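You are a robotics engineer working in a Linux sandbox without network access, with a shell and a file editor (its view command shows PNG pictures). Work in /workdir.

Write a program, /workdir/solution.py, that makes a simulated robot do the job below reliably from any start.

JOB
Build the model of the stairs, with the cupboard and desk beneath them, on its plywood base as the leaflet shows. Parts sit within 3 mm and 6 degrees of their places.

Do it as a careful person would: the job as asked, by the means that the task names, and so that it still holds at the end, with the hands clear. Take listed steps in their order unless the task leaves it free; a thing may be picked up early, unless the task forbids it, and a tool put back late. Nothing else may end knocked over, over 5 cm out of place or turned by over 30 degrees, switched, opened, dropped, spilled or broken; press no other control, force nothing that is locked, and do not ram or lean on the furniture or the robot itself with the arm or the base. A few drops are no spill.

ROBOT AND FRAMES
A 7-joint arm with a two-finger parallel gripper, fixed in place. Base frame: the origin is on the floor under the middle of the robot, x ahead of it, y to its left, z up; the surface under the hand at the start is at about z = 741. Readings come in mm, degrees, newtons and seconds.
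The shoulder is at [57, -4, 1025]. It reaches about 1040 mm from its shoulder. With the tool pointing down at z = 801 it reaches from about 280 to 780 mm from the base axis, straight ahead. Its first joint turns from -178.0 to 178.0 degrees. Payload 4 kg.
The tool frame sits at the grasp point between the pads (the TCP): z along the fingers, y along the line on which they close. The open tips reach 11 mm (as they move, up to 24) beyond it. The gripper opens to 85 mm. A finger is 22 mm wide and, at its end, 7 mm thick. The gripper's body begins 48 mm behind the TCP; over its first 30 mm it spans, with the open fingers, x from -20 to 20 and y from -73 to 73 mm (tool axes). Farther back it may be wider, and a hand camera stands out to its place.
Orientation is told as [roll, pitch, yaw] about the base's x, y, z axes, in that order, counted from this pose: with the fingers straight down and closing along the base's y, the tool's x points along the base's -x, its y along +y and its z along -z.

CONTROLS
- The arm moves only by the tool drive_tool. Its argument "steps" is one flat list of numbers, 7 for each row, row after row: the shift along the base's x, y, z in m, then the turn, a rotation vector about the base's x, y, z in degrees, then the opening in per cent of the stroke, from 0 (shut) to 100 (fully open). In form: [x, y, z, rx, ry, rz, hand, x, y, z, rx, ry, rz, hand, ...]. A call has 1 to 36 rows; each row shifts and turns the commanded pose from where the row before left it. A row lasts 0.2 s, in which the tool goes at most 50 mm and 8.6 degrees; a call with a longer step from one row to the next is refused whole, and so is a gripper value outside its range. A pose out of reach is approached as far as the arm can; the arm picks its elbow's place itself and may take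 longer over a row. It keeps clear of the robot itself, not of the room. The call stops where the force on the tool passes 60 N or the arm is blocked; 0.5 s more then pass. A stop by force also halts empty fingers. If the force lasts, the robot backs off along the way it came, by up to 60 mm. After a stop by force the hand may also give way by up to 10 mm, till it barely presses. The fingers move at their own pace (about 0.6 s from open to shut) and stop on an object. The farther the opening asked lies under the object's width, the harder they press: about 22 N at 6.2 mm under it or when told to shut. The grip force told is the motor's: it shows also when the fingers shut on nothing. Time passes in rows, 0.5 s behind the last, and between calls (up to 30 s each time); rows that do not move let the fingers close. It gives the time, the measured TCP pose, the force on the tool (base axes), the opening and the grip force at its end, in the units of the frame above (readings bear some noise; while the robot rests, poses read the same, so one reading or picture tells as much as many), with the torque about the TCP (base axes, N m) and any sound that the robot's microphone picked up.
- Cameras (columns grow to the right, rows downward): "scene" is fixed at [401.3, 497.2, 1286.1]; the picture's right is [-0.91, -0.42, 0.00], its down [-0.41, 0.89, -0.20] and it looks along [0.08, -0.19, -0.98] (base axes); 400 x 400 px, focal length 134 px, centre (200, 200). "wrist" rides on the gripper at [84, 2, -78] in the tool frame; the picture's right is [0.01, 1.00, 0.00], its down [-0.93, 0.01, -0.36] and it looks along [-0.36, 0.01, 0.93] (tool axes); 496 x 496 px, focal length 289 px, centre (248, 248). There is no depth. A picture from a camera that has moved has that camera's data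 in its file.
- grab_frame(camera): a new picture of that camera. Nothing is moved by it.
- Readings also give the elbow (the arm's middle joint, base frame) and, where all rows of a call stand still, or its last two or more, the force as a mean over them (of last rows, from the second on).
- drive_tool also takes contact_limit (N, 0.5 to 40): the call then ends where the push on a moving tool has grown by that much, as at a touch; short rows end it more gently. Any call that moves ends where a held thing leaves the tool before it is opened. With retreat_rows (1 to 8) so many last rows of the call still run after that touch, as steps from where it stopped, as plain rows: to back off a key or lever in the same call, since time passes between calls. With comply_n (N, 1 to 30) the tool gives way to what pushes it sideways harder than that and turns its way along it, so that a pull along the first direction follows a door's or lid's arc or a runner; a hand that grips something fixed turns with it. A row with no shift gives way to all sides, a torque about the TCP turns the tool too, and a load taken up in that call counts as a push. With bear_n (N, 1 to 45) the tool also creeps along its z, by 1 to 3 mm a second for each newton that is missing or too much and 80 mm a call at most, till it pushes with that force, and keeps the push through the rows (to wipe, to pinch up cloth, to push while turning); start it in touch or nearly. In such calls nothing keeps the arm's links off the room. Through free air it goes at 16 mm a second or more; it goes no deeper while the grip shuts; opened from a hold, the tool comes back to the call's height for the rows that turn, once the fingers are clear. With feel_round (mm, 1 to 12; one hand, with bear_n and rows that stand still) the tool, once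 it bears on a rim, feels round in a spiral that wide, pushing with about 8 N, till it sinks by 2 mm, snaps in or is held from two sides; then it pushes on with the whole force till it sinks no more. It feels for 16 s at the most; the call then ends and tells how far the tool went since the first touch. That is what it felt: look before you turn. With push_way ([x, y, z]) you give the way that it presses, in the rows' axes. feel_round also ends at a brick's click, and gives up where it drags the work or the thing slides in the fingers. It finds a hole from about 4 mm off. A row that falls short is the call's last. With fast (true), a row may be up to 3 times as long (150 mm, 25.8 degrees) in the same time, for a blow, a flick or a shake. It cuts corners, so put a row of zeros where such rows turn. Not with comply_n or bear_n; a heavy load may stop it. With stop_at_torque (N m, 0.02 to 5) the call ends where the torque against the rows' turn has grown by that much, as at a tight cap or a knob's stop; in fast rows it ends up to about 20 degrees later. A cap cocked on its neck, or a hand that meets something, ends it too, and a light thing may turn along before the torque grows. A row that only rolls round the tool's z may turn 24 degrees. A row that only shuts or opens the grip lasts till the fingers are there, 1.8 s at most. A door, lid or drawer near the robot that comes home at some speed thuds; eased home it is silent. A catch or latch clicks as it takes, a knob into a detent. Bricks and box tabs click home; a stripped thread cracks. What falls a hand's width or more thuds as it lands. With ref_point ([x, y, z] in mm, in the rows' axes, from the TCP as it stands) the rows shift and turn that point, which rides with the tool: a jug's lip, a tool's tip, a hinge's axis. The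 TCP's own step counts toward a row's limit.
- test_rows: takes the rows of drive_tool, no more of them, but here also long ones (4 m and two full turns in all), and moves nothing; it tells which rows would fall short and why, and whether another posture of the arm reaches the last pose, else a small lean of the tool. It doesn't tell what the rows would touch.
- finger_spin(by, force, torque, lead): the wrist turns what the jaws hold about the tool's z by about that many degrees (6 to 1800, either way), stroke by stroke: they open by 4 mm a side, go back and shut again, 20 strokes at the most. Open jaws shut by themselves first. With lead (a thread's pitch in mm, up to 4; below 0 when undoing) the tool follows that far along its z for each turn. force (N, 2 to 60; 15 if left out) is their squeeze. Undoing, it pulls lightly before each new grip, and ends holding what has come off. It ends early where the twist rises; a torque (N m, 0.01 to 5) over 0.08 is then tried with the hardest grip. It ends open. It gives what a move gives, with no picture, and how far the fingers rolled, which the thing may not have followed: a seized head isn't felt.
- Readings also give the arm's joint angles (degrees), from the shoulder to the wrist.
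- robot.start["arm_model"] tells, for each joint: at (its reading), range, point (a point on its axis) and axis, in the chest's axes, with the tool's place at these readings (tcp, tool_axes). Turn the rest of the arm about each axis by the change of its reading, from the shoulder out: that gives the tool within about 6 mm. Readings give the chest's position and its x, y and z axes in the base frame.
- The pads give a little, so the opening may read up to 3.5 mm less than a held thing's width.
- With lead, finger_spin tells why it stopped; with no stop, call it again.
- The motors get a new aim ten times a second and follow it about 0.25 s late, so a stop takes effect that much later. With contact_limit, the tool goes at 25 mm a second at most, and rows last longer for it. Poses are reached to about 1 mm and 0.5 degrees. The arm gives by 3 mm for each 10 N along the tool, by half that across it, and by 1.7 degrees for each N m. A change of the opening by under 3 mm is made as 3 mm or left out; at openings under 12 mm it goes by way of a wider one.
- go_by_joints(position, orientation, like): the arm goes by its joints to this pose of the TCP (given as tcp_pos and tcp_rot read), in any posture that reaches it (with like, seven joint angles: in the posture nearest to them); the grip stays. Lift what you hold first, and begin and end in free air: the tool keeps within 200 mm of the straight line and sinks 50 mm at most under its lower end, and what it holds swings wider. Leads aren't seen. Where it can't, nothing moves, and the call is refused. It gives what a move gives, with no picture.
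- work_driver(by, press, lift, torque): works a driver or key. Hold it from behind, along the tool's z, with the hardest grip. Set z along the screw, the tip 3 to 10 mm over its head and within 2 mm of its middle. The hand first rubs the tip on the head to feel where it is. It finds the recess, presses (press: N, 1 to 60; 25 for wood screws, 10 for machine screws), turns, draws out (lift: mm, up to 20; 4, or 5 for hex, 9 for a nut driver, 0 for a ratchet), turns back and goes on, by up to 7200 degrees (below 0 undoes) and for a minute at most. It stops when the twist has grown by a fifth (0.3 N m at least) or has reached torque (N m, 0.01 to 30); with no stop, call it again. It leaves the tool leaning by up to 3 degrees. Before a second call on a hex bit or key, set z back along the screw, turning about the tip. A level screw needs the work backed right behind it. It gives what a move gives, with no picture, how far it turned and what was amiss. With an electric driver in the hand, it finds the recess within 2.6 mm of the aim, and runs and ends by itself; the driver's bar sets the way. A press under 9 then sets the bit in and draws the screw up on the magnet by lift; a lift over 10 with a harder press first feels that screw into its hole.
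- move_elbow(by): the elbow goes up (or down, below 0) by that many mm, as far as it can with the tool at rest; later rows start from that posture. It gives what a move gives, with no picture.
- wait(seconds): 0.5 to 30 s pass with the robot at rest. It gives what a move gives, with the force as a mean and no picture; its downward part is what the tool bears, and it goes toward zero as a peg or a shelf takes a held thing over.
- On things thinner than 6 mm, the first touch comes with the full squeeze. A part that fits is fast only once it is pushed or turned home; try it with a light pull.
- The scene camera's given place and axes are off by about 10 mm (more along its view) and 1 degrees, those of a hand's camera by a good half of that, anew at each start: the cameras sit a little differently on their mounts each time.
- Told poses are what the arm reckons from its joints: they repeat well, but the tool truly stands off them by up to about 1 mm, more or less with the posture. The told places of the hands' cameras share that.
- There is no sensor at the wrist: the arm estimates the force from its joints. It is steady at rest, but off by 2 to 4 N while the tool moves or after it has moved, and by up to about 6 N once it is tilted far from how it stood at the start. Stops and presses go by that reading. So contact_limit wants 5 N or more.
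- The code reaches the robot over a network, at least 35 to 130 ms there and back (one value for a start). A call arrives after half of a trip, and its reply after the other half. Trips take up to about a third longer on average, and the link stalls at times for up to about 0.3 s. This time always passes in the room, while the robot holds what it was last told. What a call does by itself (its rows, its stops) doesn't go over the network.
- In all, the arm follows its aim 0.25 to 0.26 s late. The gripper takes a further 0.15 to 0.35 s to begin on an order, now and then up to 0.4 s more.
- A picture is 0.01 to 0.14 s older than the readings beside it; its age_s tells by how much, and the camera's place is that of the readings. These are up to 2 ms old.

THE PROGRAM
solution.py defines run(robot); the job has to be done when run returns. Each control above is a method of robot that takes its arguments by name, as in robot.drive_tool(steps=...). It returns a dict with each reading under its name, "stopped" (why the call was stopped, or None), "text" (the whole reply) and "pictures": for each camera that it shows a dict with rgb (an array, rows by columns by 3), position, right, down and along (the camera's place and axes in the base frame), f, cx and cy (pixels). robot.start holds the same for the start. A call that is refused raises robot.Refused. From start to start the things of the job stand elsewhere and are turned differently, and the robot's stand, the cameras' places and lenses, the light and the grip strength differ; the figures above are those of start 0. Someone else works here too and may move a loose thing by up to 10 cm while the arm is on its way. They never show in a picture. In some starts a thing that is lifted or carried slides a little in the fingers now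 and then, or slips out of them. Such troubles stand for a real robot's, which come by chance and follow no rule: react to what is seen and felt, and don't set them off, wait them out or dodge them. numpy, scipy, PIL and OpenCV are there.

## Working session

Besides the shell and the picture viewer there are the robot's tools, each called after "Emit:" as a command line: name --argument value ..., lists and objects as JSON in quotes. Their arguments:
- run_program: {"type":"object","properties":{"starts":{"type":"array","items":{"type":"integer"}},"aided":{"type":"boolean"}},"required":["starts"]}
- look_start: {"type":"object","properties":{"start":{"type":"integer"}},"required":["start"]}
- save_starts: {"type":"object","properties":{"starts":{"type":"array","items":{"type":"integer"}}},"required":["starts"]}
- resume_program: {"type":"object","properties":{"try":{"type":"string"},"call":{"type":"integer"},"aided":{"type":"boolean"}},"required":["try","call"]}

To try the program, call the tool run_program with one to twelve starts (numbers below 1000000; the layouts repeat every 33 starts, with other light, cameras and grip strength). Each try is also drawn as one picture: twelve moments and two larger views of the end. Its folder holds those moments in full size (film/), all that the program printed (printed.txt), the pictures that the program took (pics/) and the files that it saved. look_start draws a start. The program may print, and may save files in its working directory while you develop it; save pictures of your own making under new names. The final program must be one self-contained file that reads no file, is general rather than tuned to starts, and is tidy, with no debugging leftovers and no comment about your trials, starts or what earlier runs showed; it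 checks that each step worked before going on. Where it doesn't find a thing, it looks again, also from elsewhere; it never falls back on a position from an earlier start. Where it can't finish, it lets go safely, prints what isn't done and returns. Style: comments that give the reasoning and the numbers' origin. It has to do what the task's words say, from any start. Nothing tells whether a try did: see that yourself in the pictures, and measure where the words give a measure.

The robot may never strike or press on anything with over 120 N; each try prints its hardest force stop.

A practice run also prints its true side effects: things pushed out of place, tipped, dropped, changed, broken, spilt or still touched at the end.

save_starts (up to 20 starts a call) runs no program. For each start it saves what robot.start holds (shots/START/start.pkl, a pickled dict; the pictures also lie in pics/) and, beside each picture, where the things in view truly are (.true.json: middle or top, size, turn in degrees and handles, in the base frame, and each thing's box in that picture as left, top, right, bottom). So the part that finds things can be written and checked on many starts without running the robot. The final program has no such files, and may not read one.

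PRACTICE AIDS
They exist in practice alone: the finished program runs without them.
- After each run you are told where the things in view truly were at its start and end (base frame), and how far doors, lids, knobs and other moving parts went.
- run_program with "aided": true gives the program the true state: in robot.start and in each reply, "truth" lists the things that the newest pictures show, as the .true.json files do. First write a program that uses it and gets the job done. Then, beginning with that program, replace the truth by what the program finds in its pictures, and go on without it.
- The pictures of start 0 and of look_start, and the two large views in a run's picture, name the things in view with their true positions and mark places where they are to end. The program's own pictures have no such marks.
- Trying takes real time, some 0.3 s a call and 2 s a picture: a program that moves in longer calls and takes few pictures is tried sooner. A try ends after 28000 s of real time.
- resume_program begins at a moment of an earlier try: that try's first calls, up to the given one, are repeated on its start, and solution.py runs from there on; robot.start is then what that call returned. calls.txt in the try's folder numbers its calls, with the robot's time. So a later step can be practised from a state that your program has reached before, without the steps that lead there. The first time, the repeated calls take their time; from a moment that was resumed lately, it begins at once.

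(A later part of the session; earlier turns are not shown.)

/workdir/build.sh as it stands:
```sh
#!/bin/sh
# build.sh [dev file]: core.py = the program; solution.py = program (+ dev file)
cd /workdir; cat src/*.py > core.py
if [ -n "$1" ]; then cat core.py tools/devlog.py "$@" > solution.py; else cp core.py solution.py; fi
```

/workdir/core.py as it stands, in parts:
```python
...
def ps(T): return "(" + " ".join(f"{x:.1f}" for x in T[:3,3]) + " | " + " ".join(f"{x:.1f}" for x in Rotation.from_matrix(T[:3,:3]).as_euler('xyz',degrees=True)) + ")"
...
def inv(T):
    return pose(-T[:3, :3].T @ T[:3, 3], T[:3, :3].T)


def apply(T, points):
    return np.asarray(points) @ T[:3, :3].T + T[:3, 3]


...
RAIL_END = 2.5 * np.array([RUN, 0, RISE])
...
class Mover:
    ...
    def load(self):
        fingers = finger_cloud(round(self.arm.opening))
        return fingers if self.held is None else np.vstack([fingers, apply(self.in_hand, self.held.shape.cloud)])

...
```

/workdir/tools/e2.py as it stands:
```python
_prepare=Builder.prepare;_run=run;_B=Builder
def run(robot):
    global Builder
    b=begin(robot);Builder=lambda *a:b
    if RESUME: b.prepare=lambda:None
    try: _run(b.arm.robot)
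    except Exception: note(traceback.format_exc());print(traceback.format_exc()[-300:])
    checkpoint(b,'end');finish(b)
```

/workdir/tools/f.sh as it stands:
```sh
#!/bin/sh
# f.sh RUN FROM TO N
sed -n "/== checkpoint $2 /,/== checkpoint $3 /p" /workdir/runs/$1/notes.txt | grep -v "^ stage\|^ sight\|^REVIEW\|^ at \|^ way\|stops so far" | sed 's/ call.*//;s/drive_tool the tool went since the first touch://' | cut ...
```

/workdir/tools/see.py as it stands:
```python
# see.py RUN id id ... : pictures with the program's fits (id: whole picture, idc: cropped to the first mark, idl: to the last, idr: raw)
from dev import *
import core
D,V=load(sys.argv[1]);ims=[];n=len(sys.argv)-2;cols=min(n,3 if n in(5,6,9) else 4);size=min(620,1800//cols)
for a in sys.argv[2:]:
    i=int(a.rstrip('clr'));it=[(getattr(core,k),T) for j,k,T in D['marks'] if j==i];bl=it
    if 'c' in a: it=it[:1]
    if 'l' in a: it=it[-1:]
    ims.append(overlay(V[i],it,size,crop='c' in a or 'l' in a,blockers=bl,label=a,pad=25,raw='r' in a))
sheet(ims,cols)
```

```bash
cd /workdir && cat src/50_arm.py; grep -n "MAT_X\|MAT_Y\|SURROUNDINGS\|POST_RACK\|RAIL" src/20_models.py | cut -c1-200; sed -n 170,200p runs/031_start35/notes.txt | cut -c1-170; grep -n "^ *74[3-6]" runs/031_start35/calls.txt | cut -c1-400
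```

```text
# ----------------------------------------------------------------------------
# The arm. Its lengths and joint ranges are those of robot.start["arm_model"].
# ----------------------------------------------------------------------------

SHOULDER = np.array([60.0, 0.0, 1025.0])
UPPER_ARM, FOREARM, HAND = 421.0, 314.4, 309.5
LONGEST, SHORTEST = 716.0, 275.0       # shoulder to wrist, with the elbow well off both its stops
STROKE = 85.0
FINGERS_DOWN = turn(180 * EX)


def hand_axes(heading, lean=0.0):
    """Fingers down and the camera's side towards `heading`; then leant over to that side."""
    return turn(heading * EZ) @ turn(lean * EY) @ FINGERS_DOWN


def wrist_of(T):
    return apply(T, -HAND * EZ) - SHOULDER


def posture(T):
    """The joint angles, and the elbow's place, that give a pose with the elbow straight up."""
    wrist = wrist_of(T)
    d = np.clip(norm(wrist), UPPER_ARM - FOREARM + 1, UPPER_ARM + FOREARM - 1)
    at_shoulder, at_wrist = (np.degrees(np.arccos((a * a + d * d - b * b) / (2 * a * d)))
                             for a, b in ((UPPER_ARM, FOREARM), (FOREARM, UPPER_ARM)))
    j1, j2, j4 = bearing(wrist), angle_between(wrist, EZ) - at_shoulder, at_shoulder + at_wrist
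    upper = turn(j1 * EZ) @ turn(j2 * EY)
    M = inv(upper @ turn(j4 * EY)) @ T
    joints = [j1, j2, 0.0, j4, -bearing(M[:2, 2]), angle_between(M[:3, 2], EZ), bearing(M[2, :2])]
    return joints, SHOULDER + UPPER_ARM * upper[:3, 2]


def slack(T):
    """How far a pose lies inside the arm's reach, in mm or degrees; below 0 it is outside."""
    wrist = wrist_of(T)
    reach = min(LONGEST - norm(wrist), norm(wrist) - SHORTEST, norm(wrist[:2]) - 170)
    if reach < 0:
        return reach
    j5, j6, j7 = posture(T)[0][4:]
    return min(reach, 150 - abs(j5), 113 - j6, j6 - 15, 172 - abs(j7))


def within_reach(T):
    """The pose, drawn in or pushed out at its height till the wrist can be there."""
    wrist = wrist_of(T)
    near, far = (np.sqrt(max(d ** 2 - wrist[2] ** 2, 170 ** 2)) for d in (SHORTEST, LONGEST))
    return shift(*(unit(wrist[:2]) * np.clip(norm(wrist[:2]), near, far) - wrist[:2])) @ T


def blend(A, B, share):
    return pose(A[:3, 3] + share * (B - A)[:3, 3], (turn(share * turn_between(A, B)) @ A)[:3, :3])


def straight(A, B, step):
    """Poses from A to B that are `step` mm apart; a degree counts as 5 mm."""
    n = int(max(norm((B - A)[:3, 3]), 5 * norm(turn_between(A, B))) / step) + 1
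    return [blend(A, B, (k + 1) / n) for k in range(n)]


def swing(A, B, step):
    """Like straight, but round the shoulder, and never turning the hand through its last joint's stop."""
    def split(T):
        out = T[:3, 3] - SHOULDER
        radial = turn(-bearing(out) * EZ) @ T
        tilt = turn_onto(-EZ, radial[:3, 2])
        j7 = posture(T)[0][6]
        return np.r_[norm(out[:2]), out[2], bearing(out), j7 + wrap(bearing((turn(-tilt) @ radial)[:2, 0]) - j7), tilt]

    def join(q):
        return pose(SHOULDER) @ turn(q[2] * EZ) @ shift(q[0], 0, q[1]) @ turn(q[4:]) @ hand_axes(q[3])
    a, b = split(A), split(B)
    d = b - a
    length = max(norm([d[0], d[1], np.radians(d[2]) * max(a[0], b[0])]), 5 * (abs(d[2] + d[3]) + norm(d[4:])))
    n = int(length / step) + 1
    return [within_reach(join(a + d * (k + 1) / n)) for k in range(n)]


class Arm:
    """The robot's controls. Rows are steps from the commanded pose, which is tracked here as `aim`."""

    def __init__(self, robot):
        self.robot, self.mount, self.strength, self.blocked = robot, np.eye(4), None, False
        self.note(robot.start)
        self.aim, self.grip = self.tool, min(self.opening, STROKE)
        self.camera = inv(self.tool) @ View(self.picture("wrist")).told

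    def note(self, reply):
        turned = Rotation.from_euler("xyz", reply["tcp_rot"], degrees=True).as_matrix()
        self.tool = pose(reply["tcp_pos"], turned @ np.diag([-1.0, 1.0, -1.0]))
        self.opening, self.force = reply["opening"], np.array(reply["force"])
        self.finger_force = reply["finger_force"]
        self.joints, self.elbow, self.stopped = reply["joint angles"], np.array(reply["elbow"]), reply["stopped"]

    def picture(self, camera):
        return self.robot.grab_frame(camera=camera)["pictures"][camera]

    def view(self):
        view = View(self.picture("wrist"), self.mount, opening=self.opening)
        self.tool = view.tool = view.told @ inv(self.camera)    # the camera's axes are told with more digits
        return view

    def drive(self, path, **options):
        """Go through the poses, a row each where the limits allow. False if the arm was stopped on the way."""
        rows = []
        for goal in path:
            for T in straight(self.aim, goal, 42):
                rows.append([*(T - self.aim)[:3, 3] / 1000, *turn_between(self.aim, T), 100 * self.grip / STROKE])
                self.aim = T
        for first in range(0, len(rows), 36):
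            self.note(self.robot.drive_tool(steps=np.ravel(rows[first:first + 36]).tolist(), **options))
            if self.stopped:
                self.aim = self.tool
                return False
        return True

    def glide(self, path):
        """Drive through free air and come to rest.

        There the tool lands within some tenths of a millimetre of its aim, which keeps the tracking true.
        """
        arrived = self.drive(path + path[-1:])
        lost = norm((self.tool - self.aim)[:3, 3]) > 2.5 or norm(turn_between(self.aim, self.tool)) > 1.2
        self.blocked = lost and norm(self.force) > 12          # more than the force reading is ever off by
        if not self.blocked:
            self.aim = blend(self.aim, self.tool, 1.0 if lost else 0.3)
        return arrived and not lost

    def unfold(self):
        """Go high over the bench and into the posture that the reach tests reckon with.

        The arm may start in another, and its wrist may turn over when the hand has been in line with the forearm.
        """
        self.glide(swing(self.aim, shift(z=max(SHOULDER[2] + 70 - self.aim[2, 3], 0)) @ self.aim, 40))
        azimuth = bearing(self.tool[:3, 3] - SHOULDER)
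        for height, radius, aside in itertools.product((70, 150), (400, 480), (0, -30, 30, -60, 60)):
            T = pose(SHOULDER) @ turn((azimuth + aside) * EZ) @ shift(radius, 0, height) @ hand_axes(0)
            with contextlib.suppress(self.robot.Refused):
                self.note(self.robot.go_by_joints(position=T[:3, 3].tolist(), like=list(map(float, posture(T)[0])),
                                                  orientation=[0.0, 0.0, float(wrap(azimuth + aside + 180))]))
                self.aim = self.tool
                return

        self.grip = float(np.clip(opening, 0, STROKE))
        self.drive([self.aim] * 3)

    def try_strength(self):
        """The motor's full force shows when the fingers shut on nothing."""
        self.set_grip(0)
        self.drive([self.aim])
        self.strength = self.finger_force

    def pinch(self, width):
        """Close on a part with about 28 N: from a harder grip it would shoot away if it slipped.

        The force grows from nothing at 2 mm under the width to the full strength at 6.2 mm.
        """
        self.set_grip(width - 2 - 4.2 * min(28 / self.strength, 1.5))
        self.drive([self.aim])


13:RAIL_AXES = turn(-PITCH * EY)                 # x along the handrail
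14:RAIL_END = 2.5 * np.array([RUN, 0, RISE])
73:RAIL = Shape("brown", rail_pieces(), holes([(-100, 0)], -58, -72, 2.9) + holes([(100, 0)], 72, 58, 2.9),
84:MAT_X, MAT_Y = (-550, 530), (-250, 430)
85:POST_RACK = Shape("white", [fitting(303.5, -180, 242, 32, 22)])
86:RACKS = [POST_RACK] + [Shape("white", bars, spacing=10.0) for bars in (
92:SURROUNDINGS = [Shape("white", [solid], spacing=100.0) for solid in (
93:    fitting(0, MAT_Y[1] + 100, 1600, 200, 900),
94:    fitting(MAT_X[0] - 170, 90, 300, 680, 80), fitting(MAT_X[1] + 170, 90, 300, 680, 80))]
 held 76 0.41 90 (0.1 -0.3 -0.6 | 0.7 3.9 0.3) 10.00 
 way [   0 -170   28] [  -1 -168   27]
 held 77 0.69 91 (0.9 0.3 0.2 | 0.4 1.1 -0.4) 10.00 
 down (-0.1 0.4 1.0 | -0.0 -0.0 -0.1) [ 2.2 -0.7  2.6] True J [ 88.  54. -10.  86.  36.  70.  26.] [  75.1  339.9 1272. ]
 stage 0.64
 hunt [78, 79, 80] 0.64 (-1.0 -167.4 17.7 | -89.7 0.1 -33.6)
 stage 0.69
 hunt [81, 82, 83] 0.69 (-0.8 -167.3 17.7 | -90.2 -0.1 -33.6)
stopover 9.34 (300.0 -180.0 16.8 | -37.8 27.2 -109.5)
pick handrail 9.34 1.65 1.20 6.49 26 26 (35.6 -19.9 23.1 | -99.5 -31.8 17.7)
 remeasure 84 0.71 (-0.6 -167.8 0.0 | -90.5 -0.4 -33.5)
 remeasure 85 0.68 (-1.2 -166.9 0.4 | -90.3 -0.4 -33.6)
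 at (-0.3 -0.0 0.5 | -0.2 -0.1 0.3) [1.9 0.5 1.8]
 shut 10.00 (-0.3 0.1 0.4 | -0.3 -0.1 -0.1) [1.8 0.7 1.4] 28.50 6.06
 held 86 0.71 97 (0.5 0.1 -0.4 | 0.8 0.1 0.1) 10.00 
 way [  -1 -167   25] [ 113 -176   67] [ 287 -145   87] [ 300 -180   47]
  [745] drive_tool heard: thud / stopped in row 36: the held thing left the tool; the commanded pose is now the measured one [83, 27, 26, 128, 57, 16, 14]
TROUBLE the handrail slipped out of the fingers
== checkpoint 18t15 call 745 t 1936.90 real 1209
  [746] drive_tool heard: thud, thud [75, 12, 14, 120, 41, 36, 36]
 stage 0.17
 stage 0.17
 stage 0.17
 hunt [87, 88, 89] 0.17 (445.2 -96.0 14.4 | 7.7 32.1 -161.8)
 stage 0.12
 stage 0.12
 stage 0.16
 hunt [87, 88, 89, 90, 91, 92, 93, 94, 95, 96, 97, 98, 99, 100, 101, 102, 103, 104, 105] 0.16 (-0.5 -56.6 67.2 | -91.6 -0.4 -35.2)
 stage 0.12
 stage 0.12
 stage 0.16
743:743 1928.7 s drive_tool
744:744 1928.8 s grab_frame
745:745 1936.9 s drive_tool
746:746 1938.6 s drive_tool
```

```bash
cd /workdir && cat tools/dev.py | head -30; cat > tools/t40.py <<'E'
import sys,pickle
sys.path.insert(0,'/workdir')
from core import *
np.set_printoptions(precision=1,suppress=True)
L=pickle.load(open('/workdir/runs/031_start35/log.pkl','rb'))
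c=L['check']['18t15'];base=c['own']['base']
T=inv(base)@c['parts'][18][0]
print('rail',ps(T),'ends',apply(T,np.array([RAIL_END,-RAIL_END])),'tool',ps(inv(base)@c['aim']),'robot',apply(inv(base),np.zeros(3)))
E
python3 tools/t40.py; ls runs/031_start35/film
```

```text
import sys; sys.path.insert(0,'/workdir'); sys.path.insert(0,'/workdir/tools')
import pickle, json, time, os
from core import *
from PIL import Image
np.set_printoptions(precision=2,suppress=True,linewidth=170)
def x1views():
    L=pickle.load(open('/workdir/data/x1j.pkl','rb'))
    m=twist(np.load('/workdir/data/x1_cal.npy'));V=[]
    for l in L:
        l['pic']['rgb']=cv2.imdecode(l['pic']['jpg'],1);V.append(View(l['pic'],m,pose(l['p'],l['R']),l['opening']))
    return V,m
def overlay(v,items,size=470,crop=True,blockers=(),label='',mask=False,pad=15,raw=False):
    uvs=[v.project(apply(T,v.outline(s,T,[b for b in blockers if b[1] is not T])[0])) for s,T in items]
    H=v.rgb.shape[0];a=np.vstack(uvs) if uvs else np.zeros((0,2))
    if crop and len(a): c=(a.min(0)+a.max(0))/2;h=(a.max(0)-a.min(0)).max()/2+pad
    else: c=np.array([H/2,H/2]);h=H/2
    k=size/(2*h);M=np.array([[k,0,-(c[0]-h)*k],[0,k,-(c[1]-h)*k]])
    rgb=v.rgb.copy()
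    if mask: rgb[...,2][v.free==0]=130
    im=cv2.warpAffine(rgb,M,(size,size),flags=cv2.INTER_CUBIC)
    for j,uv in enumerate([] if raw else uvs):
        for p in (uv-(c-h))*k: cv2.circle(im,tuple(int(round(q*8)) for q in p),6,[(0,255,255),(255,0,255),(255,0,0),(0,90,255),(0,255,0)][j%5],-1,cv2.LINE_AA,3)
    cv2.putText(im,label,(3,14),0,.45,(255,255,0),1);return im
def sheet(ims,cols=4,out='/workdir/v/a.png'):
    ims=list(ims)
    while len(ims)%cols: ims.append(ims[0]*0)
    Image.fromarray(np.vstack([np.hstack(ims[i:i+cols]) for i in range(0,len(ims),cols)])).save(out)
def load(run):
    D=pickle.load(open(f'/workdir/runs/{run}/log.pkl','rb'));V=[]
    for l in D['log']:
rail (238.7 -161.6 77.7 | -112.5 -9.5 137.6) ends [[ 122.3 -136.5   69.7]
 [ 355.  -186.6   85.7]] tool (194.9 -160.6 92.7 | 153.9 17.6 161.6) robot [  76.7 -617.7 -762.3]
00_0s.png
01_39s.png
02_124s.png
03_192s.png
04_275s.png
05_451s.png
06_635s.png
07_978s.png
08_1159s.png
09_1405s.png
10_1772s.png
11_2069s.png
```

```bash
cd /workdir && rm -rf runs/*/pics && ./build.sh tools/e2.py && grep -c RESUME solution.py
```

```text
4
```

Emit:
run_program --starts '[35,66,70,72,74,75,76,77,78,79]' --aided true

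```text
start 35: the program ran to its end; ended at 1311 s after 576 calls; force stops 0; side effects: none; picture: runs/032_start35/film.png
truly, at the start (base frame, mm): model cupboard middle [169.0, 835.0, 773.0], turned -179.0 degrees; model desk leg middle [50.0, 506.0, 772.0], turned -44.0 degrees; model desk well middle [-55.0, 774.0, 752.0], turned 22.0 degrees; model desk lid middle [-78.0, 602.0, 758.0], turned -38.0 degrees; wall string middle [115.0, 655.0, 830.0], turned -126.0 degrees; open string middle [72.0, 665.0, 824.0], turned -122.0 degrees; stair tread middle [423.0, 330.0, 758.0], turned 35.0 degrees; newel post middle [494.0, 184.0, 804.0], turned -36.0 degrees; stair tread middle [557.0, 242.0, 758.0], turned 68.0 degrees; baluster middle [429.0, 231.0, 798.0], turned -36.0 degrees; stair tread middle [501.0, 402.0, 758.0], turned 42.0 degrees; baluster middle [461.0, 207.0, 798.0], turned -36.0 degrees; stair tread middle [590.0, 326.0, 758.0], turned 47.0 degrees; baluster middle [358.0, 282.0, 798.0], turned -36.0 degrees; stair tread middle [527.0, 473.0, 758.0], turned 60.0 degrees; baluster middle [526.0, 160.0, 798.0], turned -36.0 degrees
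truly, at the end (base frame, mm): model cupboard middle [296.0, 549.0, 791.0], turned -36.0 degrees; model desk leg middle [373.0, 494.0, 782.0], turned -36.0 degrees; model desk well middle [344.0, 515.0, 810.0], turned -36.0 degrees; model desk lid middle [343.0, 513.0, 812.0], turned -36.0 degrees; wall string middle [325.0, 578.0, 837.0], turned -36.0 degrees; open string middle [278.0, 513.0, 834.0], turned -36.0 degrees; stair tread middle [218.0, 605.0, 786.0], turned -36.0 degrees; newel post middle [195.0, 573.0, 826.0], turned 62.0 degrees; stair tread middle [316.0, 535.0, 864.0], turned -36.0 degrees; baluster middle [325.0, 479.0, 924.0], turned 21.0 degrees; stair tread middle [251.0, 582.0, 812.0], turned -36.0 degrees; baluster middle [260.0, 526.0, 872.0], turned 24.0 degrees; stair tread middle [284.0, 558.0, 838.0], turned -36.0 degrees; baluster middle [292.0, 502.0, 898.0], turned 9.0 degrees; stair tread middle [348.0, 512.0, 890.0], turned -36.0 degrees; baluster middle [228.0, 549.0, 846.0], turned 23.0 degrees
Trouble: the desk well is not where it was.
Trouble: the tread slipped out of the fingers.
All 19 parts are seen in their places.

start 66: the program ran to its end; ended at 1096 s after 501 calls; force stops 0; side effects: none; picture: runs/032_start66/film.png
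truly, at the start (base frame, mm): model cupboard middle [616.0, 556.0, 769.0], turned -145.0 degrees; model desk leg middle [241.0, 399.0, 768.0], turned -101.0 degrees; model desk well middle [337.0, 642.0, 748.0], turned 43.0 degrees; model desk lid middle [200.0, 604.0, 751.0], turned -174.0 degrees; wall string middle [417.0, 438.0, 824.0], turned -159.0 degrees; open string middle [391.0, 521.0, 820.0], turned -161.0 degrees; stair tread middle [441.0, 13.0, 754.0], turned 1.0 degrees; newel post middle [356.0, 18.0, 799.0], turned -77.0 degrees; stair tread middle [468.0, -158.0, 754.0], turned 13.0 degrees; baluster middle [366.0, -27.0, 793.0], turned -77.0 degrees; stair tread middle [517.0, 19.0, 754.0], turned -5.0 degrees; baluster middle [384.0, -107.0, 793.0], turned -77.0 degrees; stair tread middle [542.0, -120.0, 754.0], turned 20.0 degrees; baluster middle [393.0, -146.0, 793.0], turned -77.0 degrees; stair tread middle [603.0, 46.0, 754.0], turned 9.0 degrees; baluster middle [375.0, -68.0, 793.0], turned -77.0 degrees
truly, at the end (base frame, mm): model cupboard middle [487.0, 258.0, 787.0], turned -78.0 degrees; model desk leg middle [508.0, 166.0, 778.0], turned 103.0 degrees; model desk lid middle [498.0, 199.0, 808.0], turned -77.0 degrees; wall string middle [528.0, 260.0, 832.0], turned -77.0 degrees; open string middle [450.0, 243.0, 830.0], turned -77.0 degrees; stair tread middle [466.0, 351.0, 782.0], turned -78.0 degrees; newel post middle [471.0, 147.0, 951.0], turned -63.0 degrees; stair tread middle [501.0, 195.0, 886.0], turned -77.0 degrees; baluster middle [462.0, 186.0, 919.0], turned -33.0 degrees; stair tread middle [484.0, 273.0, 834.0], turned -77.0 degrees; baluster middle [445.0, 264.0, 867.0], turned -47.0 degrees; stair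 tread middle [510.0, 156.0, 912.0], turned -77.0 degrees; baluster middle [436.0, 303.0, 841.0], turned -17.0 degrees; stair tread middle [493.0, 234.0, 860.0], turned -77.0 degrees; baluster middle [453.0, 225.0, 893.0], turned -47.0 degrees; stair tread middle [475.0, 312.0, 808.0], turned -78.0 degrees
Trouble: the desk lid lies a little otherwise than it seemed to.
All 19 parts are seen in their places.

start 70: the program ran to its end; ended at 1040 s after 499 calls; force stops 0; side effects: none; picture: runs/032_start70/film.png
truly, at the start (base frame, mm): model cupboard middle [791.0, 471.0, 765.0], turned 68.0 degrees; model desk leg middle [354.0, 260.0, 764.0], turned -79.0 degrees; model desk well middle [619.0, 439.0, 744.0], turned -101.0 degrees; model desk lid middle [367.0, 447.0, 750.0], turned -127.0 degrees; wall string middle [538.0, 292.0, 822.0], turned 2.0 degrees; open string middle [536.0, 347.0, 819.0], turned 2.0 degrees; stair tread middle [475.0, -95.0, 746.0], turned 4.0 degrees; newel post middle [389.0, -127.0, 796.0], turned -88.0 degrees; stair tread middle [494.0, -306.0, 750.0], turned 2.0 degrees; baluster middle [391.0, -215.0, 790.0], turned -88.0 degrees; stair tread middle [556.0, -141.0, 750.0], turned -1.0 degrees; baluster middle [392.0, -255.0, 790.0], turned -88.0 degrees; stair tread middle [575.0, -296.0, 750.0], turned 10.0 degrees; baluster middle [390.0, -173.0, 790.0], turned -88.0 degrees; stair tread middle [638.0, -137.0, 750.0], turned 19.0 degrees; baluster middle [395.0, -335.0, 790.0], turned -88.0 degrees
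truly, at the end (base frame, mm): model cupboard middle [563.0, 84.0, 784.0], turned -88.0 degrees; model desk leg middle [566.0, -10.0, 774.0], turned -88.0 degrees; model desk lid middle [563.0, 25.0, 805.0], turned -88.0 degrees; wall string middle [604.0, 79.0, 829.0], turned -88.0 degrees; open string middle [524.0, 77.0, 826.0], turned -88.0 degrees; stair tread middle [563.0, 100.0, 830.0], turned 91.0 degrees; newel post middle [527.0, -21.0, 948.0], turned -56.0 degrees; stair tread middle [562.0, 140.0, 804.0], turned -89.0 degrees; baluster middle [522.0, 139.0, 838.0], turned -58.0 degrees; stair tread middle [561.0, 180.0, 778.0], turned -89.0 degrees; baluster middle [525.0, 19.0, 916.0], turned -30.0 degrees; stair tread middle [565.0, 20.0, 882.0], turned -89.0 degrees; baluster middle [524.0, 59.0, 890.0], turned -44.0 degrees; stair tread middle [566.0, -20.0, 908.0], turned -88.0 degrees; baluster middle [523.0, 99.0, 864.0], turned -30.0 degrees; stair tread middle [564.0, 60.0, 856.0], turned -89.0 degrees
All 19 parts are seen in their places.

start 72: the program ran to its end; ended at 1244 s after 569 calls; force stops 0; side effects: none; picture: runs/032_start72/film.png
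truly, at the start (base frame, mm): model cupboard middle [145.0, 490.0, 759.0], turned -92.0 degrees; model desk leg middle [204.0, 435.0, 758.0], turned -37.0 degrees; model desk well middle [143.0, 689.0, 738.0], turned 127.0 degrees; model desk lid middle [83.0, 584.0, 744.0], turned 118.0 degrees; wall string middle [259.0, 622.0, 815.0], turned 48.0 degrees; open string middle [300.0, 586.0, 813.0], turned 48.0 degrees; stair tread middle [582.0, 223.0, 744.0], turned 53.0 degrees; newel post middle [628.0, 78.0, 789.0], turned -42.0 degrees; stair tread middle [692.0, 108.0, 742.0], turned 47.0 degrees; baluster middle [537.0, 159.0, 783.0], turned -42.0 degrees; stair tread middle [659.0, 295.0, 744.0], turned 45.0 degrees; baluster middle [598.0, 104.0, 783.0], turned -42.0 degrees; stair tread middle [724.0, 168.0, 744.0], turned 42.0 degrees; baluster middle [503.0, 190.0, 783.0], turned -42.0 degrees; stair tread middle [708.0, 422.0, 734.0], turned 62.0 degrees; baluster middle [658.0, 51.0, 783.0], turned -42.0 degrees
truly, at the end (base frame, mm): model cupboard middle [469.0, 461.0, 777.0], turned -42.0 degrees; model desk leg middle [539.0, 398.0, 768.0], turned -42.0 degrees; model desk well middle [513.0, 422.0, 796.0], turned 138.0 degrees; model desk lid middle [512.0, 420.0, 798.0], turned -42.0 degrees; wall string middle [501.0, 487.0, 822.0], turned -42.0 degrees; open string middle [447.0, 428.0, 820.0], turned -42.0 degrees; stair tread middle [398.0, 526.0, 772.0], turned -43.0 degrees; newel post middle [371.0, 496.0, 811.0], turned 62.0 degrees; stair tread middle [547.0, 392.0, 902.0], turned -42.0 degrees; baluster middle [490.0, 389.0, 909.0], turned 18.0 degrees; stair tread middle [457.0, 472.0, 824.0], turned -42.0 degrees; baluster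 middle [460.0, 416.0, 883.0], turned 18.0 degrees; stair tread middle [427.0, 498.0, 798.0], turned -42.0 degrees; baluster middle [401.0, 469.0, 831.0], turned -12.0 degrees; stair tread middle [517.0, 418.0, 876.0], turned 138.0 degrees; baluster middle [430.0, 442.0, 857.0], turned 18.0 degrees
Trouble: the tread slipped out of the fingers.
All 19 parts are seen in their places.

start 74: the program ran to its end; ended at 1013 s after 399 calls; force stops 0; side effects: none; picture: runs/032_start74/film.png
truly, at the start (base frame, mm): model cupboard middle [355.0, 405.0, 769.0], turned -22.0 degrees; model desk leg middle [463.0, 335.0, 768.0], turned -51.0 degrees; model desk well middle [510.0, 581.0, 748.0], turned -7.0 degrees; model desk lid middle [361.0, 592.0, 744.0], turned 58.0 degrees; wall string middle [526.0, 445.0, 826.0], turned 14.0 degrees; open string middle [539.0, 392.0, 823.0], turned 14.0 degrees; stair tread middle [564.0, -65.0, 754.0], turned 18.0 degrees; newel post middle [501.0, -135.0, 800.0], turned -76.0 degrees; stair tread middle [606.0, -176.0, 754.0], turned 18.0 degrees; baluster middle [491.0, -94.0, 794.0], turned -76.0 degrees; stair tread middle [660.0, -54.0, 754.0], turned 18.0 degrees; baluster middle [481.0, -49.0, 794.0], turned -76.0 degrees; stair tread middle [686.0, -180.0, 754.0], turned 27.0 degrees; baluster middle [520.0, -212.0, 794.0], turned -76.0 degrees; stair tread middle [726.0, -6.0, 754.0], turned 33.0 degrees; baluster middle [529.0, -251.0, 794.0], turned -76.0 degrees
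truly, at the end (base frame, mm): model cupboard middle [607.0, 193.0, 787.0], turned -76.0 degrees; model desk leg middle [629.0, 101.0, 778.0], turned -76.0 degrees; model desk well middle [621.0, 136.0, 806.0], turned -77.0 degrees; model desk lid middle [463.0, 312.0, 744.0], turned 9.0 degrees; wall string middle [526.0, 445.0, 826.0], turned 14.0 degrees; open string middle [539.0, 392.0, 823.0], turned 13.0 degrees; stair tread middle [564.0, -65.0, 754.0], turned 18.0 degrees; newel post middle [501.0, -135.0, 800.0], turned -76.0 degrees; stair tread middle [606.0, -176.0, 754.0], turned 18.0 degrees; stair tread middle [660.0, -54.0, 754.0], turned 18.0 degrees; stair tread middle [686.0, -180.0, 754.0], turned 27.0 degrees; stair tread middle [726.0, -6.0, 754.0], turned 33.0 degrees; stair tread middle [767.0, -158.0, 754.0], turned 4.0 degrees; newel post middle [511.0, -173.0, 800.0], turned -76.0 degrees; handrail middle [458.0, 133.0, 759.0], turned -118.0 degrees; stair model leaflet middle [887.0, 147.0, 874.0], turned -60.0 degrees
Trouble: the desk lid slipped out of the fingers.
Trouble: the fingers did not close on the desk lid.
Trouble: the fingers did not close on the desk lid.
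Trouble: the fingers did not close on the desk lid.
Trouble: the fingers did not close on the desk lid.
Trouble: the fingers did not close on the desk lid.
Trouble: the fingers did not close on the desk lid.
Trouble: the fingers did not close on the desk lid.
Stopped: the desk lid could not be fitted.
Not done; still to be fitted: desk lid, wall string, open string, tread, tread, tread, tread, tread, tread, baluster, baluster, baluster, baluster, newel post, newel post, handrail.

start 75: the program ran to its end; ended at 1395 s after 589 calls; force stops 0; side effects: none; picture: runs/032_start75/film.png
truly, at the start (base frame, mm): model cupboard middle [236.0, 695.0, 778.0], turned 138.0 degrees; model desk leg middle [140.0, 433.0, 777.0], turned -77.0 degrees; model desk well middle [138.0, 742.0, 757.0], turned -102.0 degrees; model desk lid middle [33.0, 660.0, 753.0], turned 152.0 degrees; wall string middle [270.0, 562.0, 835.0], turned -136.0 degrees; open string middle [222.0, 608.0, 832.0], turned -141.0 degrees; stair tread middle [485.0, 220.0, 760.0], turned 60.0 degrees; newel post middle [592.0, 5.0, 808.0], turned -46.0 degrees; stair tread middle [590.0, 153.0, 763.0], turned 45.0 degrees; baluster middle [508.0, 91.0, 802.0], turned -46.0 degrees; stair tread middle [580.0, 254.0, 763.0], turned 39.0 degrees; baluster middle [536.0, 63.0, 802.0], turned -46.0 degrees; stair tread middle [680.0, 162.0, 763.0], turned 57.0 degrees; baluster middle [446.0, 154.0, 802.0], turned -46.0 degrees; stair tread middle [651.0, 311.0, 763.0], turned 39.0 degrees; baluster middle [479.0, 121.0, 802.0], turned -46.0 degrees
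truly, at the end (base frame, mm): model cupboard middle [431.0, 427.0, 796.0], turned -46.0 degrees; model desk leg middle [497.0, 360.0, 787.0], turned -46.0 degrees; model desk lid middle [470.0, 383.0, 817.0], turned -46.0 degrees; wall string middle [464.0, 451.0, 842.0], turned -46.0 degrees; open string middle [406.0, 395.0, 839.0], turned -46.0 degrees; stair tread middle [419.0, 439.0, 843.0], turned -46.0 degrees; newel post middle [335.0, 468.0, 830.0], turned 72.0 degrees; stair tread middle [363.0, 496.0, 791.0], turned -46.0 degrees; baluster middle [390.0, 411.0, 876.0], turned -15.0 degrees; stair tread middle [391.0, 467.0, 817.0], turned -46.0 degrees; baluster middle [446.0, 354.0, 928.0], turned 14.0 degrees; stair tread middle [475.0, 382.0, 895.0], turned -46.0 degrees; baluster middle [419.0, 382.0, 902.0], turned -15.0 degrees; stair tread middle [447.0, 410.0, 869.0], turned -46.0 degrees; baluster middle [363.0, 439.0, 850.0], turned -16.0 degrees; stair tread middle [503.0, 353.0, 921.0], turned 134.0 degrees
Trouble: the cupboard slipped out of the fingers.
Trouble: the tread slipped out of the fingers.
All 19 parts are seen in their places.

start 76: the program ran to its end; ended at 1039 s after 496 calls; force stops 0; side effects: none; picture: runs/032_start76/film.png
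truly, at the start (base frame, mm): model cupboard middle [360.0, 706.0, 776.0], turned -130.0 degrees; model desk leg middle [305.0, 408.0, 775.0], turned -107.0 degrees; model desk well middle [255.0, 673.0, 755.0], turned -102.0 degrees; model desk lid middle [162.0, 538.0, 760.0], turned -165.0 degrees; wall string middle [387.0, 530.0, 833.0], turned -148.0 degrees; open string middle [358.0, 577.0, 830.0], turned -148.0 degrees; stair tread middle [561.0, 110.0, 761.0], turned 15.0 degrees; newel post middle [539.0, -15.0, 807.0], turned -58.0 degrees; stair tread middle [650.0, 11.0, 761.0], turned 15.0 degrees; baluster middle [518.0, 19.0, 801.0], turned -58.0 degrees; stair tread middle [627.0, 162.0, 761.0], turned 38.0 degrees; baluster middle [471.0, 94.0, 801.0], turned -58.0 degrees; stair tread middle [706.0, 61.0, 761.0], turned 31.0 degrees; baluster middle [560.0, -49.0, 801.0], turned -58.0 degrees; stair tread middle [773.0, 241.0, 751.0], turned 41.0 degrees; baluster middle [495.0, 55.0, 801.0], turned -58.0 degrees
truly, at the end (base frame, mm): model cupboard middle [514.0, 364.0, 794.0], turned -57.0 degrees; model desk leg middle [565.0, 284.0, 785.0], turned -58.0 degrees; model desk lid middle [543.0, 312.0, 815.0], turned -58.0 degrees; wall string middle [552.0, 380.0, 840.0], turned -58.0 degrees; open string middle [484.0, 337.0, 837.0], turned -58.0 degrees; stair tread middle [464.0, 445.0, 789.0], turned -58.0 degrees; newel post middle [536.0, 254.0, 959.0], turned -28.0 degrees; stair tread middle [485.0, 411.0, 815.0], turned -58.0 degrees; baluster middle [514.0, 288.0, 927.0], turned 2.0 degrees; stair tread middle [528.0, 343.0, 867.0], turned -58.0 degrees; baluster middle [451.0, 390.0, 849.0], turned -43.0 degrees; stair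 tread middle [506.0, 377.0, 841.0], turned -58.0 degrees; baluster middle [494.0, 322.0, 901.0], turned 2.0 degrees; stair tread middle [570.0, 275.0, 919.0], turned 122.0 degrees; baluster middle [473.0, 356.0, 875.0], turned -28.0 degrees; stair tread middle [549.0, 309.0, 893.0], turned -58.0 degrees
All 19 parts are seen in their places.

start 77: the program ran to its end; ended at 672 s after 295 calls; force stops 0; side effects: none; picture: runs/032_start77/film.png
truly, at the start (base frame, mm): model cupboard middle [278.0, 621.0, 764.0], turned 31.0 degrees; model desk leg middle [263.0, 386.0, 763.0], turned -66.0 degrees; model desk well middle [196.0, 583.0, 743.0], turned -46.0 degrees; model desk lid middle [137.0, 523.0, 749.0], turned -57.0 degrees; wall string middle [316.0, 543.0, 821.0], turned 33.0 degrees; open string middle [350.0, 487.0, 818.0], turned 27.0 degrees; stair tread middle [513.0, 66.0, 749.0], turned 39.0 degrees; newel post middle [505.0, -46.0, 795.0], turned -57.0 degrees; stair tread middle [605.0, -49.0, 749.0], turned 39.0 degrees; baluster middle [484.0, -13.0, 789.0], turned -57.0 degrees; stair tread middle [593.0, 108.0, 749.0], turned 22.0 degrees; baluster middle [436.0, 61.0, 789.0], turned -57.0 degrees; stair tread middle [681.0, 9.0, 749.0], turned 38.0 degrees; baluster middle [527.0, -80.0, 789.0], turned -57.0 degrees; stair tread middle [646.0, 175.0, 749.0], turned 29.0 degrees; baluster middle [461.0, 23.0, 789.0], turned -57.0 degrees
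truly, at the end (base frame, mm): model cupboard middle [476.0, 332.0, 782.0], turned -57.0 degrees; model desk lid middle [505.0, 280.0, 803.0], turned -57.0 degrees; wall string middle [513.0, 348.0, 828.0], turned -57.0 degrees; open string middle [375.0, 427.0, 786.0], turned 26.0 degrees; stair tread middle [513.0, 66.0, 749.0], turned 39.0 degrees; newel post middle [505.0, -46.0, 795.0], turned -57.0 degrees; stair tread middle [605.0, -49.0, 749.0], turned 39.0 degrees; baluster middle [484.0, -13.0, 789.0], turned -57.0 degrees; stair tread middle [593.0, 108.0, 749.0], turned 22.0 degrees; baluster middle [436.0, 61.0, 789.0], turned -57.0 degrees; stair tread middle [681.0, 9.0, 749.0], turned 38.0 degrees; baluster middle [527.0, -80.0, 789.0], turned -57.0 degrees; stair tread middle [646.0, 175.0, 749.0], turned 29.0 degrees; baluster middle [461.0, 23.0, 789.0], turned -57.0 degrees; stair tread middle [739.0, 62.0, 749.0], turned 17.0 degrees; newel post middle [549.0, -114.0, 795.0], turned -57.0 degrees
Trouble: the open string has turned in the fingers.
Trouble: the open string cannot be found.
Trouble: the open string cannot be found.
Trouble: the open string cannot be found.
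Stopped: the open string could not be fitted.
Not done; still to be fitted: open string, tread, tread, tread, tread, tread, tread, baluster, baluster, baluster, baluster, newel post, newel post, handrail.

start 78: the program ran to its end; ended at 1332 s after 571 calls; force stops 0; side effects: none; picture: runs/032_start78/film.png
truly, at the start (base frame, mm): model cupboard middle [650.0, 432.0, 761.0], turned 62.0 degrees; model desk leg middle [338.0, 264.0, 760.0], turned -80.0 degrees; model desk well middle [423.0, 444.0, 740.0], turned 121.0 degrees; model desk lid middle [520.0, 569.0, 736.0], turned -176.0 degrees; wall string middle [509.0, 368.0, 818.0], turned -2.0 degrees; open string middle [508.0, 313.0, 815.0], turned -2.0 degrees; stair tread middle [401.0, -104.0, 744.0], turned -4.0 degrees; newel post middle [332.0, -185.0, 791.0], turned -92.0 degrees; stair tread middle [395.0, -297.0, 744.0], turned -3.0 degrees; baluster middle [335.0, -97.0, 785.0], turned -92.0 degrees; stair tread middle [495.0, -132.0, 746.0], turned -7.0 degrees; baluster middle [331.0, -225.0, 785.0], turned -92.0 degrees; stair tread middle [493.0, -256.0, 746.0], turned -9.0 degrees; baluster middle [330.0, -265.0, 785.0], turned -92.0 degrees; stair tread middle [585.0, -146.0, 746.0], turned -6.0 degrees; baluster middle [329.0, -305.0, 785.0], turned -92.0 degrees
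truly, at the end (base frame, mm): model cupboard middle [522.0, 103.0, 779.0], turned -91.0 degrees; model desk leg middle [519.0, 9.0, 770.0], turned -92.0 degrees; model desk well middle [520.0, 44.0, 798.0], turned 89.0 degrees; model desk lid middle [517.0, 44.0, 800.0], turned -91.0 degrees; wall string middle [561.0, 96.0, 825.0], turned -92.0 degrees; open string middle [481.0, 98.0, 822.0], turned -92.0 degrees; stair tread middle [519.0, 40.0, 878.0], turned -91.0 degrees; newel post middle [484.0, 200.0, 813.0], turned -17.0 degrees; stair tread middle [518.0, 0.0, 904.0], turned 89.0 degrees; baluster middle [479.0, 40.0, 911.0], turned -66.0 degrees; stair tread middle [522.0, 119.0, 826.0], turned -92.0 degrees; baluster middle [480.0, 80.0, 885.0], turned -33.0 degrees; stair tread middle [520.0, 79.0, 852.0], turned -91.0 degrees; baluster middle [481.0, 120.0, 859.0], turned -47.0 degrees; stair tread middle [523.0, 159.0, 800.0], turned -91.0 degrees; baluster middle [483.0, 160.0, 833.0], turned -47.0 degrees
Trouble: the tread is not where it was.
All 19 parts are seen in their places.

start 79: the program ran to its end; ended at 1041 s after 497 calls; force stops 0; side effects: none; picture: runs/032_start79/film.png
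truly, at the start (base frame, mm): model cupboard middle [300.0, 464.0, 772.0], turned -108.0 degrees; model desk leg middle [321.0, 250.0, 771.0], turned -68.0 degrees; model desk well middle [510.0, 424.0, 751.0], turned 38.0 degrees; model desk lid middle [481.0, 538.0, 747.0], turned 0.0 degrees; wall string middle [484.0, 341.0, 829.0], turned 5.0 degrees; open string middle [489.0, 286.0, 826.0], turned 5.0 degrees; stair tread middle [462.0, -162.0, 757.0], turned 8.0 degrees; newel post middle [367.0, -142.0, 803.0], turned -85.0 degrees; stair tread middle [488.0, -331.0, 757.0], turned 11.0 degrees; baluster middle [375.0, -230.0, 797.0], turned -85.0 degrees; stair tread middle [550.0, -166.0, 757.0], turned 0.0 degrees; baluster middle [379.0, -269.0, 797.0], turned -85.0 degrees; stair tread middle [550.0, -306.0, 757.0], turned 4.0 degrees; baluster middle [372.0, -188.0, 797.0], turned -85.0 degrees; stair tread middle [690.0, -121.0, 747.0], turned 3.0 degrees; baluster middle [383.0, -309.0, 797.0], turned -85.0 degrees
truly, at the end (base frame, mm): model cupboard middle [528.0, 80.0, 790.0], turned -84.0 degrees; model desk leg middle [537.0, -14.0, 781.0], turned -85.0 degrees; model desk well middle [534.0, 21.0, 809.0], turned 95.0 degrees; model desk lid middle [531.0, 20.0, 811.0], turned -85.0 degrees; wall string middle [568.0, 78.0, 836.0], turned -85.0 degrees; open string middle [489.0, 70.0, 833.0], turned -85.0 degrees; stair tread middle [519.0, 176.0, 785.0], turned -85.0 degrees; newel post middle [479.0, 172.0, 825.0], turned 5.0 degrees; stair tread middle [538.0, -23.0, 915.0], turned -85.0 degrees; baluster middle [487.0, 92.0, 871.0], turned -40.0 degrees; stair tread middle [534.0, 17.0, 889.0], turned -85.0 degrees; baluster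 middle [483.0, 132.0, 845.0], turned -40.0 degrees; stair tread middle [530.0, 56.0, 863.0], turned -85.0 degrees; baluster middle [491.0, 52.0, 897.0], turned -40.0 degrees; stair tread middle [523.0, 136.0, 811.0], turned -85.0 degrees; baluster middle [494.0, 13.0, 923.0], turned -25.0 degrees
All 19 parts are seen in their places.
```

```bash
cd /workdir && rm -rf runs/*/pics; python3 tools/sm.py 032 | cut -c1-330; tools/f.sh 032_start74 3 end 50
```

```text
032_start35 found 19 min 0.61 false 0.44 | !!REFUSED go_by_joints it found no way there; nothing moved 0:R.. 2:[not where it was] 2t1:. 4:~60. 11:[drop] 11t1:?. 18:R..f. 19: end:2396 review sup 0.49 off 1.9 rot 1.6
032_start66 found 19 min 0.59 false 0.47 | 3:[than it seemed to] 3t1:. 4:.f 18:R.. 19: end:1979 review sup 0.42 off 1.7 rot 0.7
032_start70 found 19 min 0.65 false 0.45 | 18:R.. 19: end:1896 review sup 0.50 off 1.1 rot 0.7
032_start72 found 19 min 0.56 false 0.43 | 7:~65[drop] 7t1:. 11:SR.. 18:R.. 19: end:2283 review sup 0.47 off 1.3 rot 0.9
032_start74 found 19 min 0.66 false 0.53 | 3:[drop] 3t1:[on the desk lid] 3t3:[on the desk lid] 3t5:[on the desk lid] 3t7:[on the desk lid] 3t9:[on the desk lid] 3t11:[on the desk lid] 3t13:[on the desk lid] 3t15: end:1733 review sup 0.60 off 1.0 rot 2.0
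032_start75 found 19 min 0.49 false 0.44 | 0:[drop] 0t1: 1:.f 4:.f 5:~60~61. 6:~67. 9:~85. 11:[drop] 11t1:SS~124. 18:R.. 19: end:2435 review sup 0.53 off 1.3 rot 1.1
032_start76 found 19 min 0.64 false 0.4 | 18:R.~136. 19: end:1961 review sup 0.59 off 1.4 rot 0.8
032_start77 found 19 min 0.65 false 0.5 | 1:~30. 5:~53N[turned in the fingers] 5t1:N~55N~56N[string cannot be found] 5t2:[string cannot be found] 5t7:[string cannot be found] 5t12: end:2458
032_start78 found 19 min 0.65 false 0.49 | 0:~24. 1:~30. 10:SR.. 11:S[not where it was] 11t1:S. 18:R.. 19: end:2467 review sup 0.61 off 1.0 rot 0.9
032_start79 found 19 min 0.59 false 0.5 | 4:.f 18:R.. 19: end:1917 review sup 0.55 off 1.3 rot 1.0
== checkpoint 3
pick desk lid 5.49 4.00 0.72 0.77 69.60 69.60 (0.0 -1.5 20.2 | 180.0 0.0 0.0)
 remeasure 42 0.76 (-453.3 -148.2 -10.7 | -12.2 0.0 134.7)
 remeasure 43 0.84 (-453.5 -148.1 -10.6 | -12.1 -0.1 134.8)
 shut 52.80 (0.6 0.1 -1.2 | 0.1 0.2 -0.2) [-1.9 -0.5  2.7] 23.50 48.22
 held 44 0.84 90 (-0.2 -0.1 0.9 | 0.2 0.1 0.1) 52.80 TRUE [-0.2 -0.6  0.1] foot -10.0 tilt 12
  [137] drive_tool stopped in row 16: the held thing left the tool; the commanded pose is now the measured one [55, 37, 23, 94, -11, 51
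TROUBLE the desk lid slipped out of the fingers
== checkpoint 3t1
 hunt [45, 46, 47] 0.89 (-150.4 -114.3 7.6 | -11.1 0.0 86.2)
 hunt [48, 49, 50] 0.89 (-150.2 -114.0 7.6 | -11.7 0.0 86.2)
pick desk lid 8.04 5.67 1.59 0.78 59.60 69.60 (-25.0 -1.5 20.2 | 180.0 0.0 0.0)
 remeasure 55 0.84 (-149.8 -114.0 -10.5 | -11.6 0.1 86.3)
 remeasure 56 0.89 (-150.2 -114.2 -10.6 | -11.7 -0.1 86.3)
 shut 42.80 (1.7 1.8 -5.4 | 0.4 0.2 0.2) [ 0.  -1.5  9. ] 5.40 42.62
TROUBLE the fingers did not close on the desk lid
== checkpoint 3t3
 hunt [57, 58, 59] 0.89 (-154.4 -113.1 7.6 | -11.1 0.1 86.0)
 hunt [60, 61, 62] 0.90 (-154.3 -113.1 7.5 | -11.6 0.0 86.0)
pick desk lid 8.14 5.67 1.71 0.76 63.60 69.60 (-25.0 -1.5 20.2 | 180.0 0.0 180.0)
 remeasure 67 0.89 (-154.2 -113.0 -10.6 | -11.7 0.0 86.0)
  [203] move_elbow  [39, 47, -9, 89, 20, 53, 129]
 remeasure 68 0.83 (-154.0 -112.9 -10.6 | -11.7 0.1 86.0)
 shut 64.00 (0.7 -0.2 -11.2 | -0.1 -0.1 -0.1) [-1.8  0.2  2.2] 0.10 63.60
TROUBLE the fingers did not close on the desk lid
== checkpoint 3t5
 hunt [69, 70, 71] 0.90 (-154.3 -113.1 7.8 | -11.3 0.0 86.0)
 hunt [72, 73, 74] 0.90 (-154.2 -113.2 7.3 | -11.7 0.1 86.0)
pick desk lid 8.43 5.67 1.74 1.03 59.60 69.60 (-25.0 -1.5 20.2 | 180.0 0.0 0.0)
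 remeasure 79 0.84 (-154.0 -113.2 -10.8 | -11.7 0.1 86.0)
 remeasure 80 0.89 (-154.2 -113.1 -10.7 | -11.8 -0.0 86.0)
 shut 42.80 (0.9 0.8 -5.1 | 0.7 0.2 0.2) [-0.7  0.   7.6] 4.50 43.02
TROUBLE the fingers did not close on the desk lid
== checkpoint 3t7
 hunt [81, 82, 83] 0.88 (-159.2 -111.8 7.3 | -11.0 -0.0 85.8)
 hunt [84, 85, 86] 0.89 (-159.3 -111.8 7.6 | -11.7 -0.0 85.8)
pick desk lid 11.38 5.50 4.72 1.17 59.60 69.60 (-10.4 -1.5 22.9 | 180.0 30.0 180.0)
 remeasure 91 0.83 (-158.8 -111.6 -10.8 | -11.9 -0.2 85.9)
 remeasure 92 0.92 (-158.9 -111.4 -10.5 | -11.7 -0.0 85.7)
 shut 59.20 (-1.0 -0.0 -12.0 | -0.3 0.0 -0.0) [-1.1  0.2  2.6] 0.10 59.60
TROUBLE the fingers did not close on the desk lid
== checkpoint 3t9
 hunt [93, 94, 95] 0.90 (-159.3 -111.7 7.6 | -11.5 -0.0 85.8)
 hunt [96, 97, 98] 0.89 (-159.2 -111.5 7.7 | -11.7 -0.0 85.8)
pick desk lid 11.31 5.50 4.43 1.37 59.60 69.60 (-10.4 -1.5 22.9 | 180.0 -30.0 0.0)
 remeasure 103 0.90 (-158.8 -111.7 -10.6 | -11.7 0.0 85.8)
 remeasure 104 0.97 (-159.3 -111.4 -10.5 | -11.6 0.0 85.8)
 shut 59.20 (0.8 -0.2 -12.1 | 0.2 -0.2 -0.1) [-0.4  2.2 -0.5] 0.60 59.60
TROUBLE the fingers did not close on the desk lid
== checkpoint 3t11
```

```bash
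cd /workdir && tools/f.sh 032_start77 5 end 30; cat tools/s2.py
```

```text
== checkpoint 5
pick open string 1.73 0.00 0.97 0.76 28 28 (24.0 0.0 105.9 | 180.0 0.0 180.0)
 remeasure 51 0.82 (-204.1 -21.1 -14.8 | -0.2 -0.0 83.8)
 remeasure 52 0.92 (-204.3 -21.4 -15.0 | -0.2 -0.0 83.8)
 shut 12.00 (0.3 0.1 0.1 | 0.0 -0.2 0.1) [-0.5  0.1  0.5] 35.40 8.07
 held 53 0.91 99 (0.1 0.3 0.6 | 0.4 -6.0 -0.4) 12.00 TRUE [0.3 0.5 1.1] foot 1.5 tilt 6
  [172] drive_tool stopped in row 12: the arm was blocked; the commanded pose is now the measured one [50, 27, -12, 100, 6, 39, 121]
 NOT ARRIVED (213.6 -39.6 -12.0 | -6.2 -8.8 -63.8) [-0.3  8.1 -8.3] [ 50.  27. -12. 101.   6.  40. 122.]
 held 54 0.10 124 (0.3 0.2 0.3 | -0.1 0.0 0.2) 22.80 TRUE [10.3 -2.8 -7.2] foot -39.1 tilt 38
TROUBLE the open string has turned in the fingers
== checkpoint 5t1
 NOT ARRIVED (0.2 -6.9 -4.1 | 0.4 2.7 3.7) [ 0.3 -2.4  3.5] [ 49.  52. -15.  57.   7.  79. 142.]
 held 55 0.92 123 (1.1 -0.0 1.1 | -0.0 -11.0 0.0) 12.00 TRUE [0.  0.6 0.7] foot 1.2 tilt 8
 NOT ARRIVED (-1.0 -0.6 -2.7 | -0.2 -0.1 -0.2) [ 2.1 -3.2  5. ] [ 49.  51. -15.  60.   8.  75. 144.]
 held 56 0.92 120 (0.0 0.0 0.1 | -0.0 3.3 0.1) 12.00 TRUE [0.1 0.1 1. ] foot 0.4 tilt 8
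 NOT ARRIVED (-1.8 -0.1 -2.0 | -0.2 -0.0 -0.3) [ 3.5 -2.4  7.5] [ 49.  51. -15.  60.   9.  75. 144.]
 held 57 0.92 119 (-0.1 -0.0 0.1 | 0.0 0.3 -0.0) 12.00 TRUE [-0.3  0.5  0.8] foot 0.5 tilt 7
 hunt [58, 59, 60] 0.14 (19.3 11.5 64.3 | -101.4 -7.6 145.1)
 hunt [58, 59, 60, 61, 62, 63, 64, 65, 66, 67, 68, 69, 70, 71, 72, 73, 74, 75, 76] 0.10 (28.1 -49.9 -0.4 | 0.5 0.3 175.8)
 hunt [58, 59, 60, 61, 62, 63, 64, 65, 66, 67, 68, 69, 70, 71, 72, 73, 74, 75, 76] 0.10 (28.1 -49.9 -0.4 | 0.5 0.3 175.8)
TROUBLE the open string cannot be found
== checkpoint 5t2
  [240] move_elbow  [70, 37, -17, 68, 12, 62, -6]
 hunt [77, 78, 79, 80, 81, 82, 83, 84, 85, 86, 87, 88, 89, 90, 91, 92] 0.13 (3.0 -58.9 -0.5 | 0.6 -0.2 179.0)
 hunt [77, 78, 79, 80, 81, 82, 83, 84, 85, 86, 87, 88, 89, 90, 91, 92] 0.13 (3.0 -58.9 -0.5 | 0.6 -0.2 179.0)
TROUBLE the open string cannot be found
== checkpoint 5t7
  [275] move_elbow  [69, 38, -19, 67, 14, 63, -7]
 hunt [93, 94, 95, 96, 97, 98, 99, 100, 101, 102, 103, 104, 105, 106, 107, 108] 0.19 (-497.3 -176.4 26.5 | -92.9 -8.1 55.4)
 hunt [93, 94, 95, 96, 97, 98, 99, 100, 101, 102, 103, 104, 105, 106, 107, 108] 0.19 (-497.3 -176.4 26.5 | -92.9 -8.1 55.4)
# s2.py RUN:id[clr] ... : like see.py, several runs
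from dev import *
import core
ims=[];n=len(sys.argv)-1;cols=min(n,3 if n in(5,6,9) else 4);size=min(520,1600//cols);L=functools.cache(load)
for a in sys.argv[1:]:
    if ':' in a: run,a=a.split(':')
    D,V=L(run);i=int(a.rstrip('clr'));it=[(getattr(core,k),T) for j,k,T in D['marks'] if j==i];bl=it
    if 'c' in a: it=it[:1]
    if 'l' in a: it=it[-1:]
    ims.append(overlay(V[i],it,size,crop='c' in a or 'l' in a,blockers=bl,label=run[-7:]+' '+a,pad=45,raw='r' in a))
sheet(ims,cols)
```

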